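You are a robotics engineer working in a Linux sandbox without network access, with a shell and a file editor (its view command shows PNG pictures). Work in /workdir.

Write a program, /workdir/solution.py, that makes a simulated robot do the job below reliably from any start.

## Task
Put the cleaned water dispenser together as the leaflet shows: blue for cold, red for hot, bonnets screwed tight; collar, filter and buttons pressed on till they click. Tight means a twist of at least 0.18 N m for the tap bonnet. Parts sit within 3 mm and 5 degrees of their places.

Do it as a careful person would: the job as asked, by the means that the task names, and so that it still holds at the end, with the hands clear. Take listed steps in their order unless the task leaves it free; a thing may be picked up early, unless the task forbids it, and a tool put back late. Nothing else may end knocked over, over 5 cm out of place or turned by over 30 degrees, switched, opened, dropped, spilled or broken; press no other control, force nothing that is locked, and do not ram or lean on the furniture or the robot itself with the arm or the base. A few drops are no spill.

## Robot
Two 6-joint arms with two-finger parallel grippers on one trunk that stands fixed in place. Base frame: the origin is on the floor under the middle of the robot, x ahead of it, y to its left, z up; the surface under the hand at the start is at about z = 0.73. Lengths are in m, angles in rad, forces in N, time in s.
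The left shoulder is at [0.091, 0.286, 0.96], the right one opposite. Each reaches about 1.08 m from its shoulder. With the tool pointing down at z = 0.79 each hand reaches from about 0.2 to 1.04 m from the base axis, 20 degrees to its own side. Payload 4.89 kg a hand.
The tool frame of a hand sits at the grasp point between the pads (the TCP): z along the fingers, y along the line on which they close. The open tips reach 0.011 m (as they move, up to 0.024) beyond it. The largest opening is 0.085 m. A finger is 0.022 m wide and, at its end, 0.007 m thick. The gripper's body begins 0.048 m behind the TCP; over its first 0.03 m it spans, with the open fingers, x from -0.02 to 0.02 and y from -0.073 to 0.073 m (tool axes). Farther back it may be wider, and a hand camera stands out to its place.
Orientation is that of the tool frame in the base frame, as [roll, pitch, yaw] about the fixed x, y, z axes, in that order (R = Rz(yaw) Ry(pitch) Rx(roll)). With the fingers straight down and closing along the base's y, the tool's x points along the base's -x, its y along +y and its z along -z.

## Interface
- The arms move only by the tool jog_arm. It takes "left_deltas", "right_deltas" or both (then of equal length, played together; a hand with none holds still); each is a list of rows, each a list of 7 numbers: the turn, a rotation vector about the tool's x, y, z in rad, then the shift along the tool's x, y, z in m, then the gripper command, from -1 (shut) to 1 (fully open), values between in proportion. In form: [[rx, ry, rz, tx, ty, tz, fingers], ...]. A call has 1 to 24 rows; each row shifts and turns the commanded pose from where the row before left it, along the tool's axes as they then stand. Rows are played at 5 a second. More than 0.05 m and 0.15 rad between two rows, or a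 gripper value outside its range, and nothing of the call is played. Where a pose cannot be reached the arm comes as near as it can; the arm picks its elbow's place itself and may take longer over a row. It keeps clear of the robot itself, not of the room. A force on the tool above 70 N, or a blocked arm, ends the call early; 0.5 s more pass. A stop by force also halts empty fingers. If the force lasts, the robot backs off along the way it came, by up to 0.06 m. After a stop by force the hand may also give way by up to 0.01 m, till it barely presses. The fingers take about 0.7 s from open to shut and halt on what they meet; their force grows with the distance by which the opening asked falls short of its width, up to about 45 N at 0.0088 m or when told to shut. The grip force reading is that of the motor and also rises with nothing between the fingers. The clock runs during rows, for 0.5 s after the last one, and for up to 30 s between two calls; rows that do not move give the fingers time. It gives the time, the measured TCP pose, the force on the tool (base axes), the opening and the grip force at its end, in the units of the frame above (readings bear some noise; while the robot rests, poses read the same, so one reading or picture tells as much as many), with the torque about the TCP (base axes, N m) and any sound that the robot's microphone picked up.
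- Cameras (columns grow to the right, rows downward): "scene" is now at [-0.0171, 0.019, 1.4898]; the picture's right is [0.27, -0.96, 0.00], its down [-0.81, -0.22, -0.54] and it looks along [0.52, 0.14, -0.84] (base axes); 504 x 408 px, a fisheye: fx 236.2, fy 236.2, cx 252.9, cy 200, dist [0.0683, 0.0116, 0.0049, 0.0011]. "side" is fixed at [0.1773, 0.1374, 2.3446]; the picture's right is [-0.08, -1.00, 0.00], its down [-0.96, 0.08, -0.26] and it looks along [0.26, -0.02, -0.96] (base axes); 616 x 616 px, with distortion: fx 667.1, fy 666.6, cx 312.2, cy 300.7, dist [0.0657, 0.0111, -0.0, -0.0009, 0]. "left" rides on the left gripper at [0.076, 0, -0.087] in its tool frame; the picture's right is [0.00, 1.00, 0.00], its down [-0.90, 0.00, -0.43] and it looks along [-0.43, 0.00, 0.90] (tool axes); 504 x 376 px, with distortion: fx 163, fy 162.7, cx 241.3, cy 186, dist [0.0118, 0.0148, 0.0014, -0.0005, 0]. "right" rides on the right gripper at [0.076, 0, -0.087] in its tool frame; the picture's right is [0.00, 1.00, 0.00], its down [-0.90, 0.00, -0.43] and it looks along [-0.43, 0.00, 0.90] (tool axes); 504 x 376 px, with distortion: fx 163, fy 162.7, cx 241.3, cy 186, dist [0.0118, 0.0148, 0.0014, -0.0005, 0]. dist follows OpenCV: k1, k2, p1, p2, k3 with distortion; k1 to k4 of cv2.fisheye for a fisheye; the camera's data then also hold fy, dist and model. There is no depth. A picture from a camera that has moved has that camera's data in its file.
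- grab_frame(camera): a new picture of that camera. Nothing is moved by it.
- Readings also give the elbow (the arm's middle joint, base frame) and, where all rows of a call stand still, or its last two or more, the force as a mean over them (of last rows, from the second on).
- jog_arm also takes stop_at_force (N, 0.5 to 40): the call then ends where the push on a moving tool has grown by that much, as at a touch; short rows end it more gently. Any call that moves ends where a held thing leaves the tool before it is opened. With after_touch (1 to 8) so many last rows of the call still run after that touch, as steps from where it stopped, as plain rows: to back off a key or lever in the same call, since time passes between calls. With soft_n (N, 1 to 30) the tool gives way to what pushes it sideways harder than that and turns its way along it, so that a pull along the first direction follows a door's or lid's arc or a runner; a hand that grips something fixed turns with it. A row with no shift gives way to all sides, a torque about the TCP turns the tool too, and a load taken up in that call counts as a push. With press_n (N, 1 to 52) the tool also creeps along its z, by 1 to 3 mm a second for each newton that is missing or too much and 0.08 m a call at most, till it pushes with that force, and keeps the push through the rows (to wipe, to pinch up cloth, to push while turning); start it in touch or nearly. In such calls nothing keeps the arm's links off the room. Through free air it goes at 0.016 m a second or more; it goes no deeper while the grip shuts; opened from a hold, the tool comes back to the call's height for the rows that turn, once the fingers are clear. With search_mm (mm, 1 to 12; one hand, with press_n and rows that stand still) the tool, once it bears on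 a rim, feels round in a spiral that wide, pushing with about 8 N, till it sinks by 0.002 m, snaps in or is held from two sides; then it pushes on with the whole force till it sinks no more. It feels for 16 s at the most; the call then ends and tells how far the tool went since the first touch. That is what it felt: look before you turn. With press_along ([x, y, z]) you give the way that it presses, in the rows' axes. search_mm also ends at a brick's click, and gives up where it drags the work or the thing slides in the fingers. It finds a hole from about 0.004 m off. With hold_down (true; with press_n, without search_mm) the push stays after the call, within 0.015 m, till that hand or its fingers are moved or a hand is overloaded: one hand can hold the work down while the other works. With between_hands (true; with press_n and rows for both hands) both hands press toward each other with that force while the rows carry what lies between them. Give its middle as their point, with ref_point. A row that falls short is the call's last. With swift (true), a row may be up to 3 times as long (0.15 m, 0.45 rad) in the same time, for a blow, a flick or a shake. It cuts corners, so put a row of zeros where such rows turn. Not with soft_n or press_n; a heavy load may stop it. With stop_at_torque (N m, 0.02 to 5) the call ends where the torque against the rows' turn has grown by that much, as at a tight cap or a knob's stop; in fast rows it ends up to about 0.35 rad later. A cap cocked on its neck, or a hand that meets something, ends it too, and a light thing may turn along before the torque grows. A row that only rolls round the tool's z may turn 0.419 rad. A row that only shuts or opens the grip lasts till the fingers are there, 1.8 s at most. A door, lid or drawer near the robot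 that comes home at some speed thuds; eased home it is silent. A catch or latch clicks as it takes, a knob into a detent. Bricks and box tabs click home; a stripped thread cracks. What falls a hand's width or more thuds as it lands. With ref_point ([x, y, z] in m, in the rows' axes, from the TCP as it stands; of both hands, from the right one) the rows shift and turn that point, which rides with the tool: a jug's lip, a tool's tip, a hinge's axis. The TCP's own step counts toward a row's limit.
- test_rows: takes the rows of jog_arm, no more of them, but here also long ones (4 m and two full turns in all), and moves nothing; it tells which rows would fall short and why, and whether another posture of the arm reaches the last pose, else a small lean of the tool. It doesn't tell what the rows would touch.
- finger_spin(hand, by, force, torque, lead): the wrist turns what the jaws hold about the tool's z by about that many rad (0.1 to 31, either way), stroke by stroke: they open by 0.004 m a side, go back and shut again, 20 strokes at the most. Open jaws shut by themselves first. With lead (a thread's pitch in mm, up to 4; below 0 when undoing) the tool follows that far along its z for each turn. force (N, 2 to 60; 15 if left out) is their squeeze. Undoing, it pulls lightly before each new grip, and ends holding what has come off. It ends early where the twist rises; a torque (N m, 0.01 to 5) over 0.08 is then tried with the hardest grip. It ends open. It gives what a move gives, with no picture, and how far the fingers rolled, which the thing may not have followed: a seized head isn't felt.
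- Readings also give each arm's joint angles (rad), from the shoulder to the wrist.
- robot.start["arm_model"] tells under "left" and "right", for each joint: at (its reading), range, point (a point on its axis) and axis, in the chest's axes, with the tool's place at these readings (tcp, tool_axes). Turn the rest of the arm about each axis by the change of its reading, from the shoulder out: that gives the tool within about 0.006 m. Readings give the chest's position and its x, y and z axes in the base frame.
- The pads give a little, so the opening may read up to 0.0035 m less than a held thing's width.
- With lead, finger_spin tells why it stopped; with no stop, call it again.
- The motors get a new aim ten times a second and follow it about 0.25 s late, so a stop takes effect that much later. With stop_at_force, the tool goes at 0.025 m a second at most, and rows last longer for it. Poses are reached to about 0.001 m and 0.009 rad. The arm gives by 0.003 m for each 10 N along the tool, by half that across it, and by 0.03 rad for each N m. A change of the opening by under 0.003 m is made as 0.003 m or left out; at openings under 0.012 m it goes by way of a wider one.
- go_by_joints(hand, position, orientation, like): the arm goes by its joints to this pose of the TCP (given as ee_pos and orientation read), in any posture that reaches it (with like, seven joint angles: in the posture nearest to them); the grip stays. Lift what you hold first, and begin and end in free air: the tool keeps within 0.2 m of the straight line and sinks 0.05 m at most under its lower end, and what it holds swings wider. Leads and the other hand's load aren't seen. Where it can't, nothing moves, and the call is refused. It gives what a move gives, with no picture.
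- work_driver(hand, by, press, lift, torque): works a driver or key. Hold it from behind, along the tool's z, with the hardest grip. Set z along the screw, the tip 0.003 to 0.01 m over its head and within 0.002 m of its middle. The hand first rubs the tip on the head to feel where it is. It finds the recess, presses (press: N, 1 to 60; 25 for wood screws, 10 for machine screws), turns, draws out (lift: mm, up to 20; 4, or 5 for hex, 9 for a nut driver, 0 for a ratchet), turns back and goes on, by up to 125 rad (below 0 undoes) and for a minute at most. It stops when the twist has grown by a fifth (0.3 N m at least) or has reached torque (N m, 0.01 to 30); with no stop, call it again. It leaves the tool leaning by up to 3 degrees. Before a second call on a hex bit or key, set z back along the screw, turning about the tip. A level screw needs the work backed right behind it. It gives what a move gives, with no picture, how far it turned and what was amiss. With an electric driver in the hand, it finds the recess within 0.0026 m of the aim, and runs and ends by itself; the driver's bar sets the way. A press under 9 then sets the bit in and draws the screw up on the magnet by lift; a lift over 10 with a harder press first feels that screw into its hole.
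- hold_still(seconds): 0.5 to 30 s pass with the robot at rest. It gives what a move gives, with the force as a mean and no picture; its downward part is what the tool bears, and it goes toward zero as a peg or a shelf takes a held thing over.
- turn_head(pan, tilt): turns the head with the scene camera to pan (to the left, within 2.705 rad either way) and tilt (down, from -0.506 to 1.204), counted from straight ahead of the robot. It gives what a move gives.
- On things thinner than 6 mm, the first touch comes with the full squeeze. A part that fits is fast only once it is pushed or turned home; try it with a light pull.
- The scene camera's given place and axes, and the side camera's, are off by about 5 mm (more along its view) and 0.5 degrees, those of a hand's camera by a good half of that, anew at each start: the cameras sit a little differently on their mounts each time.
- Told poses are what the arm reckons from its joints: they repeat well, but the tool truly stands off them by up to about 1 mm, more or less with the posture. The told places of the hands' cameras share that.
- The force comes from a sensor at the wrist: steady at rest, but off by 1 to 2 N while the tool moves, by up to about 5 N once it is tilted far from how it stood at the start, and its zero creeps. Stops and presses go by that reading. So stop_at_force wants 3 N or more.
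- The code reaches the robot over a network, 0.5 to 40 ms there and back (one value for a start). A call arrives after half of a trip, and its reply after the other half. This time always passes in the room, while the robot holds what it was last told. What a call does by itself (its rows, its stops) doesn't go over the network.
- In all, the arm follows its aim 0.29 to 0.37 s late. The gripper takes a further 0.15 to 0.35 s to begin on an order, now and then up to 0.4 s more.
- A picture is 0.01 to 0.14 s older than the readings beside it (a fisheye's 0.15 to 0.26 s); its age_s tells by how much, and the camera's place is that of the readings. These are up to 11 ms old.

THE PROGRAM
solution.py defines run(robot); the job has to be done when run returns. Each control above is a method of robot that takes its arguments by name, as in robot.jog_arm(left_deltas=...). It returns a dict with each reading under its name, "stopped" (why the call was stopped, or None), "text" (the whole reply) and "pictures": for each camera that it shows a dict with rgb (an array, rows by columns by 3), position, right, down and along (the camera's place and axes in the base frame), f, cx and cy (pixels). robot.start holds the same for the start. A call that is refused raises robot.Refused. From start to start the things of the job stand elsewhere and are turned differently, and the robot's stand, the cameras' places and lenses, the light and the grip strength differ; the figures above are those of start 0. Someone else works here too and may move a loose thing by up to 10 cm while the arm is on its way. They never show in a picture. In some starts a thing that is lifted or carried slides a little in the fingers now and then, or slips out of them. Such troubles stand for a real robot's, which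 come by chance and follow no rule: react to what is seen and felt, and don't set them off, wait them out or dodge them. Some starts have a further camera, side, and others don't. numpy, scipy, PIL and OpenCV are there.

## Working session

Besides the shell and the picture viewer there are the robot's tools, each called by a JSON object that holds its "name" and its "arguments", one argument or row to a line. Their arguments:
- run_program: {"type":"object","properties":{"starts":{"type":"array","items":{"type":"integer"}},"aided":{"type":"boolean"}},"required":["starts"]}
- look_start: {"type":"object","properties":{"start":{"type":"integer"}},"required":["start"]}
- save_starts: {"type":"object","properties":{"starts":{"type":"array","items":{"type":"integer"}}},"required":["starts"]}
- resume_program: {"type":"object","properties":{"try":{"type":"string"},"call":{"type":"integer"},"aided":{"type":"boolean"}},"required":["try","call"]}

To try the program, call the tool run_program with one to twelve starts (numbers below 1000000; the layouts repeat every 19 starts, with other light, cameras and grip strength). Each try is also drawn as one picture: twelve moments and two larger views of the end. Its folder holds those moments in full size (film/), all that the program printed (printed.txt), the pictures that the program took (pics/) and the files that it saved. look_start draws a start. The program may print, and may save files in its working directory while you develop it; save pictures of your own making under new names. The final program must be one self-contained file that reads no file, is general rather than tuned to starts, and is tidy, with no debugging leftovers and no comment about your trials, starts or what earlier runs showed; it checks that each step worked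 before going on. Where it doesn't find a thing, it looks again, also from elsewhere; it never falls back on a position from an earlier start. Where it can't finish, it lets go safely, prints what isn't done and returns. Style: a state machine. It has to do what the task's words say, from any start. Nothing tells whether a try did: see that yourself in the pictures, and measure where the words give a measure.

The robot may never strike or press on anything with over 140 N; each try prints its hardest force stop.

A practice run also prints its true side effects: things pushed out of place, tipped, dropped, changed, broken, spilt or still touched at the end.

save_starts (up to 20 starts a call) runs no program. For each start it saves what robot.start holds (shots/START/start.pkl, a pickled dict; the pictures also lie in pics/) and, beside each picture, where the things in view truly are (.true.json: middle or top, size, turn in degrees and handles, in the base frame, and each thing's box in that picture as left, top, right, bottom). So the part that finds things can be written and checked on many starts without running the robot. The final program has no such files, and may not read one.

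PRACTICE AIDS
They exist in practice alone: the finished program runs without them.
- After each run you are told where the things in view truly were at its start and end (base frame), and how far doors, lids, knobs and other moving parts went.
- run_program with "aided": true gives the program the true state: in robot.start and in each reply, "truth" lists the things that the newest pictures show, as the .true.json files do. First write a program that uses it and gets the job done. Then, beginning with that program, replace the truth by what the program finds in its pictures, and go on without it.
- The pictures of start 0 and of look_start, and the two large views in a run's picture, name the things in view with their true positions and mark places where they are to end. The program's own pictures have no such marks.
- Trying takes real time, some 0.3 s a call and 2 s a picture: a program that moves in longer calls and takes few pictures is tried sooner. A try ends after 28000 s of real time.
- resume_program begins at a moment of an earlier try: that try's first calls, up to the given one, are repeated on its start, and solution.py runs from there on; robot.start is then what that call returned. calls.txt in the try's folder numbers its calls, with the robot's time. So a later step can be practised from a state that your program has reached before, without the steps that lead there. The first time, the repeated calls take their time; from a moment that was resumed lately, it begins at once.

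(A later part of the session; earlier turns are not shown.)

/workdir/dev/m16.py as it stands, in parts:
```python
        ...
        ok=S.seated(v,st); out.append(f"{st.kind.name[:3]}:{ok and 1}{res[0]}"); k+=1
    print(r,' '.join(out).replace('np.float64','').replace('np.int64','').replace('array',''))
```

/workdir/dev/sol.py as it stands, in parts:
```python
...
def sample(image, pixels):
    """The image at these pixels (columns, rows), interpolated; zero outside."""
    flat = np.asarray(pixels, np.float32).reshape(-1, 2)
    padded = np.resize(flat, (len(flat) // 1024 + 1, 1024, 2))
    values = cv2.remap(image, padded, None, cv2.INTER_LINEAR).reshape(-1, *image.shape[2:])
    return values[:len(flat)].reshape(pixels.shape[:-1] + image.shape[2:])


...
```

```bash
cd /workdir/dev; export OMP_NUM_THREADS=1 OPENBLAS_NUM_THREADS=1; time python reg.py '025_start1[1-4][2-8]' | sed 's/np.float64//g; s/np.float32//g' | cut -c1-260 > ../tmp/o2.txt; tail -40 ../tmp/o2.txt
```

```text
025_start122_173 ghost 675 []
025_start122_197 ghost 675 []
025_start122_213 ghost 14521 []
025_start122_225 ghost 648 ['TILT spring 0 true 90']
025_start122_241 ghost 864 []
025_start122_257 ghost 675 []
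025_start122_273 ghost 648 []
025_start122_289 ghost 675 []
025_start122_305 ghost 21007 []
025_start123_018 ghost 1512 []
025_start123_061 ghost 1512 []
025_start123_148 ghost 1512 []
025_start123_167 ghost 1512 []
025_start134_018 ghost 856 []
025_start134_033 ghost 3099 []
025_start134_069 ghost 3097 []
025_start134_097 ghost 3076 []
025_start134_125 ghost 3636 []
025_start147_018 ghost 378 []
025_start147_031 ghost 11864 []
025_start147_046 ghost 12615 []
025_start147_078 ghost 11699 []
025_start147_120 ghost 11851 ['TILT spring 0 true 90']
025_start147_143 ghost 11869 []
025_start147_157 ghost 12180 []
025_start147_211 ghost 12082 []
025_start147_226 ghost 11668 []
025_start148_018 ghost 992 []
025_start148_040 ghost 2075 []
025_start148_069 ghost 2473 []
025_start148_094 ghost 2046 []
025_start148_140 ghost 34462 ['FALSE pan [0.48 0.32] 0.91', 'FALSE grille [ 0.45 -0.34] 0.81', 'FALSE button [0.74 0.13] 0.80', 'FALSE button [ 0.68 -0.34] 0.78', 'FALSE bonnet [0.73 0.13] 0.23']
025_start148_157 ghost 34508 ['FALSE pan [0.48 0.32] 0.88', 'FALSE button [0.74 0.13] 0.85', 'FALSE grille [ 0.45 -0.34] 0.81', 'FALSE button [ 0.68 -0.34] 0.70']
025_start148_169 ghost 27155 ['FALSE pan [0.48 0.32] 0.90', 'FALSE grille [ 0.45 -0.34] 0.88', 'FALSE button [ 0.68 -0.34] 0.79', 'FALSE button [0.74 0.13] 0.77', 'FALSE bonnet [0.74 0.13] 0.22']
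025_start148_182 ghost 34316 ['FALSE pan [0.48 0.32] 0.90', 'FALSE grille [ 0.45 -0.34] 0.82', 'FALSE button [0.74 0.13] 0.81', 'FALSE button [ 0.68 -0.34] 0.79', 'FALSE bonnet [0.73 0.13] 0.25']
025_start148_196 ghost 35843 ['FALSE pan [0.48 0.32] 0.90', 'FALSE grille [ 0.45 -0.34] 0.86', 'FALSE button [0.74 0.12] 0.79', 'FALSE button [ 0.68 -0.34] 0.77', 'FALSE bonnet [0.73 0.12] 0.24']
025_start148_209 ghost 27293 ['FALSE pan [0.48 0.32] 0.89', 'FALSE grille [ 0.45 -0.34] 0.87', 'FALSE button [ 0.68 -0.34] 0.81', 'FALSE button [0.74 0.12] 0.79', 'FALSE bonnet [0.73 0.12] 0.22']
025_start148_223 ghost 34782 ['FALSE pan [0.48 0.32] 0.91', 'FALSE grille [ 0.45 -0.34] 0.85', 'FALSE button [0.73 0.12] 0.80', 'FALSE button [ 0.68 -0.34] 0.78', 'FALSE bonnet [0.73 0.12] 0.30']
025_start148_237 ghost 35628 ['FALSE pan [0.48 0.32] 0.90', 'FALSE grille [ 0.45 -0.34] 0.86', 'FALSE button [0.73 0.12] 0.79', 'FALSE button [ 0.68 -0.34] 0.78', 'FALSE bonnet [0.72 0.12] 0.28']
68 searches; err mean 1.33 max 4.1 ghost,occ [ 6443.5  30503.13] {'baffle': ((0.66), (0.78)), 'grille': ((0.63), (0.83)), 'pan': ((0.7), (0.89)), 'collar': ((0.78), (0.89)), 'button': ((0.65), (0.8)), 'filter': ((0.64), (0.8)), 'bonnet': ((0.55), (0.76)), 'val
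real	2m51.665s
user	5m23.780s
sys	0m11.989s
```

```bash
cd /workdir; ls; ls src bak dev; wc -l src/*.py; du -sh /workdir
```

```text
bak
dev
logs
pics
runs
shots
solution.py
src
start0
tmp
bak:
src_v4

dev:
acc.py
ba0.py
bias.py
build.py
ds.py
ed.py
keep.sh
lay.py
lg.sh
m1.py
m10.py
m11.py
m12.py
m13.py
m14.py
m15.py
m16.py
m2.py
m3.py
m4.py
m5.py
m6.py
m7.py
m8.py
m9.py
mk.sh
mont.py
offline.py
pm.py
reg.py
sol.py
st.py
t_collect.py
t_dbg.py
t_inj.py
t_lib.py
t_pan.py
t_rec.py
t_resume.py
t_truth.py
vis0.py
vlib.py
x_lib.py

src:
a_head.py
b_shapes.py
c_arm.py
d_plan.py
e_motion.py
f1_view.py
f2_sight.py
g_job.py
    31 src/a_head.py
   286 src/b_shapes.py
   143 src/c_arm.py
   368 src/d_plan.py
   124 src/e_motion.py
   178 src/f1_view.py
   311 src/f2_sight.py
   504 src/g_job.py
  1945 total
513M	/workdir
```

```bash
cd /workdir; cat src/a_head.py src/b_shapes.py src/c_arm.py
```

```text
"""Assembles the desk water dispenser in the order of its leaflet.

The hand cameras find the dispenser, the parts and whatever else stands on the table. A model of
both arms is used to choose grasps and ways that touch nothing. A state machine then takes part
after part: look, pick, carry, align, insert, fasten, check. Units are m, rad, N and N m.
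"""
import copy
import functools
import itertools
from collections import Counter, namedtuple
from dataclasses import dataclass, field, replace

import cv2
import numpy as np
from scipy import ndimage
from scipy.spatial.transform import Rotation

PI = np.pi
UP = np.array([0.0, 0.0, 1.0])


class Trouble(Exception):
    """A step did not go as it should."""


class Slip(Trouble):
    """The held part has left the fingers."""


def DEBUG(*a, **k):
    pass


# ------------------------------------------------------------------------------------------------
# Shapes of the things
# ------------------------------------------------------------------------------------------------

def wrap(angle):
    return (angle + PI) % (2 * PI) - PI


def turn(vector):
    return Rotation.from_rotvec(vector).as_matrix()


def turn_z(angle):
    c, s = np.cos(angle), np.sin(angle)
    return np.array([[c, -s, 0.0], [s, c, 0.0], [0.0, 0.0, 1.0]])


def length(vectors):
    return np.linalg.norm(vectors, axis=-1)


class Frame:
    """A place and three axes (the columns of `axes`)."""

    def __init__(self, origin, axes):
        self.origin, self.axes = np.array(origin, float), np.array(axes, float)

    @classmethod
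    def level(cls, x, y, z, yaw=0.0):
        return cls((x, y, z), turn_z(yaw))

    @property
    def yaw(self):
        return np.arctan2(-self.axes[0, 1], self.axes[1, 1])

    @property
    def tilt(self):
        return np.arccos(np.clip(self.axes[2, 2], -1, 1))

    def outer(self, points):
        return np.asarray(points) @ self.axes.T + self.origin

    def inner(self, points):
        return (np.asarray(points) - self.origin) @ self.axes

    def inverse(self):
        return Frame(-self.origin @ self.axes, self.axes.T)

    def __matmul__(self, other):
        return Frame(self.outer(other.origin), self.axes @ other.axes)


@dataclass(frozen=True)
class Solid:
    """An upright rounded box: a rectangle of half sides dx, dy about (x, y), widened by radius."""
    z0: float
    z1: float
    radius: float
    dx: float = 0.0
    dy: float = 0.0
    x: float = 0.0
    y: float = 0.0
    taper: float = 0.0

    def distance(self, points):
        u = np.abs(points[:, 0] - self.x) - self.dx
        v = np.abs(points[:, 1] - self.y) - self.dy
        side = np.hypot(np.maximum(u, 0), np.maximum(v, 0)) + np.minimum(np.maximum(u, v), 0) - self.radius
        lid = np.maximum(self.z0 - points[:, 2], points[:, 2] - self.z1)
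        return np.hypot(np.maximum(side, 0), np.maximum(lid, 0)) + np.minimum(np.maximum(side, lid), 0)

    def corners(self):
        """Points round the bottom and top rims; the solid is their convex hull."""
        angle = (np.arange(32) + 0.5) * PI / 16
        way = np.c_[np.cos(angle), np.sin(angle)]
        core = np.sign(way) * (self.dx, self.dy) + (self.x, self.y)
        return np.vstack([np.c_[core + way * radius, np.full(32, z)]
                          for radius, z in ((self.radius - self.taper, self.z0), (self.radius, self.z1))])


@dataclass(frozen=True)
class Kind:
    """A sort of part, standing on its foot. The fingers take it `width` wide, their tips at `tips`.

    Once it has fallen over, it rests at one of the `tilts` (in degrees). Where its outline does not tell
    its foot from its top, the `socket` in its foot does (a radius).
    """
    name: str
    solids: tuple
    width: float
    tips: float
    tilts: tuple = ()
    socket: float = 0.0
    oblong: bool = False

    @property
    def height(self):
        return max(s.z1 for s in self.solids)

    @property
    def radius(self):
        return max(np.hypot(s.dx, s.dy) + s.radius for s in self.solids)

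    def resting(self, x, y, table, yaw=0.0, tilt=0.0):
        """The frame of the part as it rests on the table with its middle over x, y."""
        axes = turn_z(yaw) @ turn((0, tilt, 0))
        lowest = min((solid.corners @ axes[2]).min() for solid in self.solids)
        return Frame((*((x, y) - axes[:2, 2] * self.height / 2), table - lowest), axes)


BAFFLE = Kind("baffle", (Solid(0, .031, .013), Solid(.031, .034, .05), Solid(.034, .052, .007)), .014, .037, (40, 157))
COLLAR = Kind("collar", (Solid(0, .018, .0515, taper=.0065), Solid(.018, .03, .062), Solid(.03, .056, .010)),
              .020, .034)
FILTER = Kind("filter", (Solid(0, .026, .012),), .024, .007, (90,), .005)
VALVE = Kind("valve", (Solid(0, .012, .009, taper=.0012), Solid(.012, .058, .0035)), .007, .040, (97,))
SPRING = Kind("spring", (Solid(0, .024, .007, taper=.002),), .014, .012, (90,))
BONNET = Kind("bonnet", (Solid(0, .020, .018),), .036, .004, (90,), .0135)
BUTTON = Kind("button", (Solid(0, .016, .012),), .024, .003, (90,), .0035)
PAN = Kind("pan", (Solid(0, .024, .003, .026, .072),), .058, .008, oblong=True)
GRILLE = Kind("grille", (Solid(0, .009, .0005, .0245, .07), Solid(.009, .023, .007)), .014, .011, oblong=True)

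# The dispenser's frame lies on the table under the middle of its body, x toward the taps.
BODY = Solid(0, .205, .017, .078, .078)
TANK = Solid(.125, .4, .052, x=-.002)
NIPPLE = Solid(.205, .215, .005, x=.070, y=.072)
TAP_X, COLD_Y, HOT_Y, TAP_TOP = .145, -.035, .035, .165
LEDGE = Solid(0, .004, 0, .045, .081, x=.14)
FITTINGS = (NIPPLE, LEDGE, Solid(0, .02, 0, .01, .081, x=.1055),
            *(Solid(0, .02, 0, .0405, .0025, x=.1355, y=y) for y in (-.0785, .0785)),
            *(solid for y in (COLD_Y, HOT_Y) for solid in (
                Solid(.125, TAP_TOP, .0135, x=TAP_X, y=y), Solid(.105, .125, .008, x=TAP_X, y=y),
                Solid(.128, .150, 0, .02, .010, x=.115, y=y))))

# A step puts a part's foot at `seat` in the dispenser's frame. On its way down, the foot can first meet
# something at the height `meet`. The way down ends at `short` from the seat, and `fastening` does the rest.
Step = namedtuple("Step", "label kind colour seat meet short fastening")
STEPS = (
    Step("baffle", BAFFLE, "blue", (TANK.x, 0, .130), .205, (0, 0, 0), "rest"),
    Step("collar", COLLAR, "grey", (TANK.x, 0, .187), .205, (0, 0, .001), "press"),
    Step("filter", FILTER, "green", (NIPPLE.x, NIPPLE.y, .205), .215, (0, 0, .001), "press"),
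    Step("cold valve", VALVE, "blue", (TAP_X, COLD_Y, .132), .165, (0, 0, 0), "rest"),
    Step("hot valve", VALVE, "red", (TAP_X, HOT_Y, .132), .165, (0, 0, 0), "rest"),
    Step("cold spring", SPRING, "grey", (TAP_X, COLD_Y, .146), .190, (0, 0, .009), "rest"),
    Step("hot spring", SPRING, "grey", (TAP_X, HOT_Y, .146), .190, (0, 0, .009), "rest"),
    Step("cold bonnet", BONNET, "dark", (TAP_X, COLD_Y, .1545), .190, (0, 0, .0045), "screw"),
    Step("hot bonnet", BONNET, "dark", (TAP_X, HOT_Y, .1545), .190, (0, 0, .0045), "screw"),
    Step("cold button", BUTTON, "blue", (TAP_X, COLD_Y, .181), .190, (0, 0, .001), "press"),
    Step("hot button", BUTTON, "red", (TAP_X, HOT_Y, .181), .190, (0, 0, .001), "press"),
    Step("drip pan", PAN, "dark", (TAP_X, 0, .004), .020, (.008, 0, 0), "rest"),
    Step("grille", GRILLE, "grey", (TAP_X, 0, .019), .028, (.014, 0, .009), "rest"),
)


def standoff(step):
    """How far above the place of release a part is lined up."""
    return step.meet + 0.008 - step.seat[2] - step.short[2]


@dataclass(eq=False)
class Part:
    """A loose part, with the frame of its foot.

    Of the points on its outline, `edges` were in sight and the `share` of those lay on an edge in the pictures.
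    """
    kind: Kind
    colour: str
    frame: Frame
    edges: int = 0
    share: float = 0.0
    score: float = 0.0
    foot_known: bool = False

    @property
    def middle(self):
        return self.frame.outer((0, 0, self.kind.height / 2))

    @property
    def has_heading(self):
        """Whether it matters how the part is turned on the table."""
        return self.kind.oblong or np.sin(self.frame.tilt) > 0.1

    def swap_ends(self):
        self.frame = self.frame @ Frame((0, 0, self.kind.height), np.diag((1, -1, -1)))


def dispenser_distance(points):
    """Distance of points, given in the dispenser's frame, from the bare dispenser."""
    distance = np.maximum(BODY.distance(points), -TANK.distance(points))
    front = points[:, 0] > 0.02
    near = points[front]
    distance[front] = np.min([distance[front]] + [solid.distance(near) for solid in FITTINGS], axis=0)
    return distance


class Clutter:
    """Whatever else may stand on the table, as a grid of distances."""
    CELL = 0.01
    SHAPE = (120, 190, 42)
    TALLEST = 0.27

    def __init__(self, table):
        """Till it has been looked at, all the space over the table counts as taken."""
        self.corner = np.array([0.1, -0.95, table]) + self.CELL / 2
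        self.cells = np.moveaxis(np.indices(self.SHAPE), 0, -1) * self.CELL + self.corner
        self.low = self.cells[..., 2] < table + self.TALLEST
        self.trim = 0.0
        self.fill(self.low & (self.cells[..., 0] > 0.32), self.cells[..., 0, 0] > 0.32)

    def fill(self, occupied, tabletop):
        occupied[-1, -1, 0] = True
        self.field = (ndimage.distance_transform_edt(~occupied) - 0.5) * self.CELL
        self.tabletop = ndimage.distance_transform_edt(tabletop) * self.CELL

    def distance(self, points):
        """The grid errs on the safe side by about a cell; `trim` gives up some of that."""
        cells = (points - self.corner) / self.CELL
        return ndimage.map_coordinates(self.field, cells.T, order=1, mode="nearest") + self.trim

    def inland(self, xy):
        """How far within the table's edge these places lie."""
        cells = (np.atleast_2d(xy)[:, :2] - self.corner[:2]) / self.CELL
        return ndimage.map_coordinates(self.tabletop, cells.T, order=1, mode="nearest")


@dataclass
class World:
    """All that is known of the table and the things on it."""
    table: float
    clutter: Clutter
    dispenser: Frame = None
    loose: list = field(default_factory=list)
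    fitted: list = field(default_factory=list)
    sides: tuple = (-0.6, 0.6)

    def seat(self, step):
        return self.dispenser @ Frame.level(*step.seat)

    def release(self, step):
        return self.seat(step) @ Frame.level(*step.short)

    def missing(self):
        """Kind and colour of each part that is neither fitted nor known to lie on the table."""
        wanted = Counter((step.kind, step.colour) for step in STEPS[len(self.fitted):])
        return list((wanted - Counter((part.kind, part.colour) for part in self.loose)).elements())

    def bodies(self, without=None):
        """Kind and frame of each part, loose or fitted."""
        return ([(part.kind, part.frame) for part in self.loose if part is not without]
                + [(step.kind, self.seat(step)) for step in self.fitted])

    def from_things(self, points, without=None, horizon=0.0):
        """Distance of the points from the dispenser and the parts; exact up to `horizon`."""
        distance = np.ones(len(points))

        def nearby(frame, extent):
            offset = points - frame.origin
            return np.flatnonzero(np.einsum("ij,ij->i", offset, offset) < (extent + horizon) ** 2)

        if self.dispenser:
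            i = nearby(self.dispenser, 0.25)
            distance[i] = dispenser_distance(self.dispenser.inner(points[i]))
        for kind, frame in self.bodies(without):
            i = nearby(frame, np.hypot(kind.radius, kind.height))
            local = frame.inner(points[i])
            for solid in kind.solids if len(i) else ():
                distance[i] = np.minimum(distance[i], solid.distance(local))
        return distance

    def gaps(self, points, radii, without=None, horizon=0.06):
        """Free space round each of the spheres, up to `horizon`."""
        gap = np.minimum(points[:, 2] - self.table, np.minimum(points[:, 1] - self.sides[0], self.sides[1] - points[:, 1]))
        gap = np.minimum(gap - radii, horizon)
        low = np.flatnonzero(points[:, 2] - radii < self.table + Clutter.TALLEST + horizon)
        points, radii = points[low], radii[low]
        gap[low] = np.minimum(gap[low], np.minimum(self.clutter.distance(points),
                                                   self.from_things(points, without, radii + horizon)) - radii)
        return gap

    def in_line_of_sight(self, eye, points, without=None):
        way = (eye - points) / length(eye - points)[:, None]
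        steps = np.minimum(0.004 * 1.32 ** np.arange(17), length(eye - points)[:, None])
        along = points[:, None] + steps[..., None] * way[:, None]
        return self.from_things(along.reshape(-1, 3), without).reshape(steps.shape).min(1, initial=1) > -0.0003


# ------------------------------------------------------------------------------------------------
# Model of the arms
# ------------------------------------------------------------------------------------------------
# A pose is [x, y, z, yaw, lean]: the jaws always close along a level line, and the tool leans about
# that line. With yaw 0 the camera is on the robot's side; a positive lean turns the camera upward.

FULL_OPENING = 0.085
PAD_HALF_WIDTH = 0.011
CAMERA = (0.076, 0.0, -0.087)


def tool_axes(poses):
    poses = np.asarray(poses)
    cy, sy, cl, sl = np.cos(poses[..., 3]), np.sin(poses[..., 3]), np.cos(poses[..., 4]), np.sin(poses[..., 4])
    return np.stack([np.stack([-cl * cy, -cl * sy, sl], -1), np.stack([-sy, cy, 0 * cy], -1),
                     np.stack([-sl * cy, -sl * sy, -cl], -1)], -1)


def tool_frame(pose):
    return Frame(pose[:3], tool_axes(pose))


def raised(pose, height):
    return np.asarray(pose) + np.multiply.outer(height, (0, 0, 1.0, 0, 0))


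def leaned(pose, angle, pivot):
    """The pose, leaning further by this angle about a point."""
    further = pose + (0, 0, 0, 0, angle * np.sign(pose[4]))
    further[:3] = pivot - tool_axes(further) @ tool_frame(pose).inner(pivot)
    return further


def following(pose, moved):
    """The pose, shifted and turned on the table along with a thing that has been `moved`."""
    return np.r_[moved.outer(pose[:3]), pose[3] + moved.yaw, pose[4]]


def tip_depth(opening):
    """How far the fingertips reach beyond the TCP."""
    return np.sqrt(.0575 ** 2 - (opening / 2 - .0057) ** 2) - .033


def chain(a, b, count):
    return np.linspace(np.asarray(a, float), np.asarray(b, float), count)


@functools.lru_cache(maxsize=64)
def hand_spheres(opening):
    """Rows of x, y, z, radius, slack in the tool frame. The pads' slack lets them come closer to things."""
    pad, tip = opening / 2, tip_depth(opening)
    joint = np.array([pad + .0075, tip - .0445])
    knuckle = joint + (.018, -.0065)
    swing = 0.57 - np.arcsin((pad - .0057) / .0575)
    crank = np.array([.0306 + .0318 * np.cos(swing), -.0835 + .0318 * np.sin(swing)])
    links = ((chain((pad + .0005, tip), (pad + .007, tip), 2), (-.011, .011), 0.0, .003),
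             (chain((pad + .004, tip - .004), (pad + .004, tip - .036), 5), (-.007, 0, .007), .004, .003),
             (chain((pad + .007, tip - .018), knuckle, 5), (-.007, .007), .0055, .001),
             (chain(knuckle, crank, 7)[1:], (-.0075, .0075), .006, 0.0),
             (chain(crank, (.0306, -.0835), 3)[1:], (-.008, .008), .008, 0.0),
             (chain(joint, (.0132, -.0775), 5)[:-1], (-.0135, .0135), .006, 0.0))
    fingers = [(x, side * y, z, radius, slack) for line, across, radius, slack in links
               for y, z in line for x in across for side in (-1, 1)]
    body = [(0, y, -.068, .021) for y in (-.022, 0, .022)] + [(0, y, -.10, .033) for y in (-.012, .012)]
    body += [(0, 0, -.125, .042), (0, 0, -.16, .046), (0, 0, -.20, .048), (0, 0, -.235, .05), (0, 0, -.265, .05),
             (.082, -.006, -.10, .024), (.082, .006, -.10, .024), (.055, 0, -.115, .017),
             (-.043, -.005, -.098, .02), (-.043, .005, -.098, .02), (-.043, 0, -.112, .022)]
    return np.array(fingers + [(*sphere, 0.0) for sphere in body])


def part_spheres(kind, frame):
    """Spheres round a part whose foot has this frame."""
    spheres = []
    for solid in kind.solids:
        radius = min(solid.radius + solid.dx, max((solid.z1 - solid.z0) / 2, .005))
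        rims = solid.corners[32::2] if solid.radius + solid.dy > 2 * radius else np.zeros((1, 3))
        rims = rims - np.sign(rims) * radius * 0.7
        for z in np.arange(solid.z0, solid.z1, 1.5 * radius) + min(radius, (solid.z1 - solid.z0) / 2):
            for share in (1.0, 0.4) if solid.dy else (1.0,):
                spheres += [(*frame.outer((x, y * share, min(z, solid.z1))), radius * 1.2, 0.0) for x, y, _ in rims]
    return np.array(spheres)


class ArmModel:
    """Inverse kinematics and the room that the links take, for the posture with the elbow up."""

    def __init__(self, model, chest):
        points, tcp = np.array(model["point"]), np.array(model["tcp"])
        self.base = np.array(chest) + points[0]
        self.inward = -np.sign(self.base[1])
        across = np.array(model["axis"][1])
        along = [p - across * (p @ across) for p in points - points[0]]
        self.upper, self.fore = length(along[3]), length(along[4] - along[3])
        self.offset = (points[5] - points[0]) @ across
        self.link = abs((points[6] - points[5]) @ model["axis"][5])
        self.tool = abs((tcp - points[5]) @ model["axis"][6])

    def solve(self, poses):
        """Joint angles and places for each pose, and its `ease`: the least room to a limit, in rad."""
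        axes = tool_axes(poses)
        wrist = poses[:, :3] - self.tool * axes[:, :, 2]
        to = wrist - self.base
        radial = np.sqrt(np.maximum(to[:, 0] ** 2 + to[:, 1] ** 2 - self.offset ** 2, 1e-6))
        heading = np.arctan2(to[:, 1], to[:, 0]) - np.arctan2(self.offset, radial)
        ahead = np.stack([np.cos(heading), np.sin(heading), 0 * heading], -1)
        across = np.cross(UP, ahead)
        link = np.cross(axes[:, :, 2], across)
        square = length(link)
        link /= np.maximum(square, 1e-6)[:, None]
        link_ahead = np.sum(link * ahead, -1)
        r, h = radial - self.link * link_ahead, to[:, 2] - self.link * link[:, 2]
        cosine = (r * r + h * h - self.upper ** 2 - self.fore ** 2) / (2 * self.upper * self.fore)
        bend = np.arccos(np.clip(cosine, -1, 1))
        rise = np.arctan2(r, h) - np.arctan2(self.fore * np.sin(bend), self.upper + self.fore * np.cos(bend))
        nod = rise + bend - np.arctan2(-link[:, 2], link_ahead)
        roll = np.arctan2(np.sum(link * axes[:, :, 1], -1), -np.sum(link * axes[:, :, 0], -1))
        ease = np.min([bend - 0.2, 2.6 - bend, 3.0 - np.abs(roll), square - 0.3, nod - 0.1, 3.3 - nod,
                       1.3 - np.abs(heading), 4 * (radial - 0.2)], axis=0)
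        elbow = self.base + self.upper * (np.sin(rise)[:, None] * ahead + np.cos(rise)[:, None] * UP)
        return dict(ease=ease, bend=bend, yaw=heading - roll, elbow=elbow, wrist=wrist, link=link,
                    inward=self.inward * across)

    def unwound(self, poses):
        """The same poses, with the yaw that lies within the range of the last joint."""
        poses = np.array(poses, float)
        flat = poses.reshape(-1, 5)
        yaw = self.solve(flat)["yaw"]
        flat[:, 3] = yaw + wrap(flat[:, 3] - yaw)
        return poses

    def link_spheres(self, joints):
        """Centres (poses, spheres, 3) and radii of spheres round the links."""
        inward, elbow, wrist, link = (joints[name] for name in ("inward", "elbow", "wrist", "link"))
        knee = wrist - self.link * link
        pieces = ((self.base + .138 * inward, elbow + .138 * inward, 9, .056),
                  (elbow + .15 * inward, elbow, 4, .066),
                  (elbow, knee - .127 * inward, 11, .047),
                  (knee - .145 * inward, knee, 5, .05),
                  (knee - .015 * link, wrist + .015 * link, 4, .05))
        return (np.concatenate([chain(a, b, count) for a, b, count, _ in pieces]).swapaxes(0, 1),
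                np.concatenate([np.full(count, radius) for _, _, count, radius in pieces]))
```

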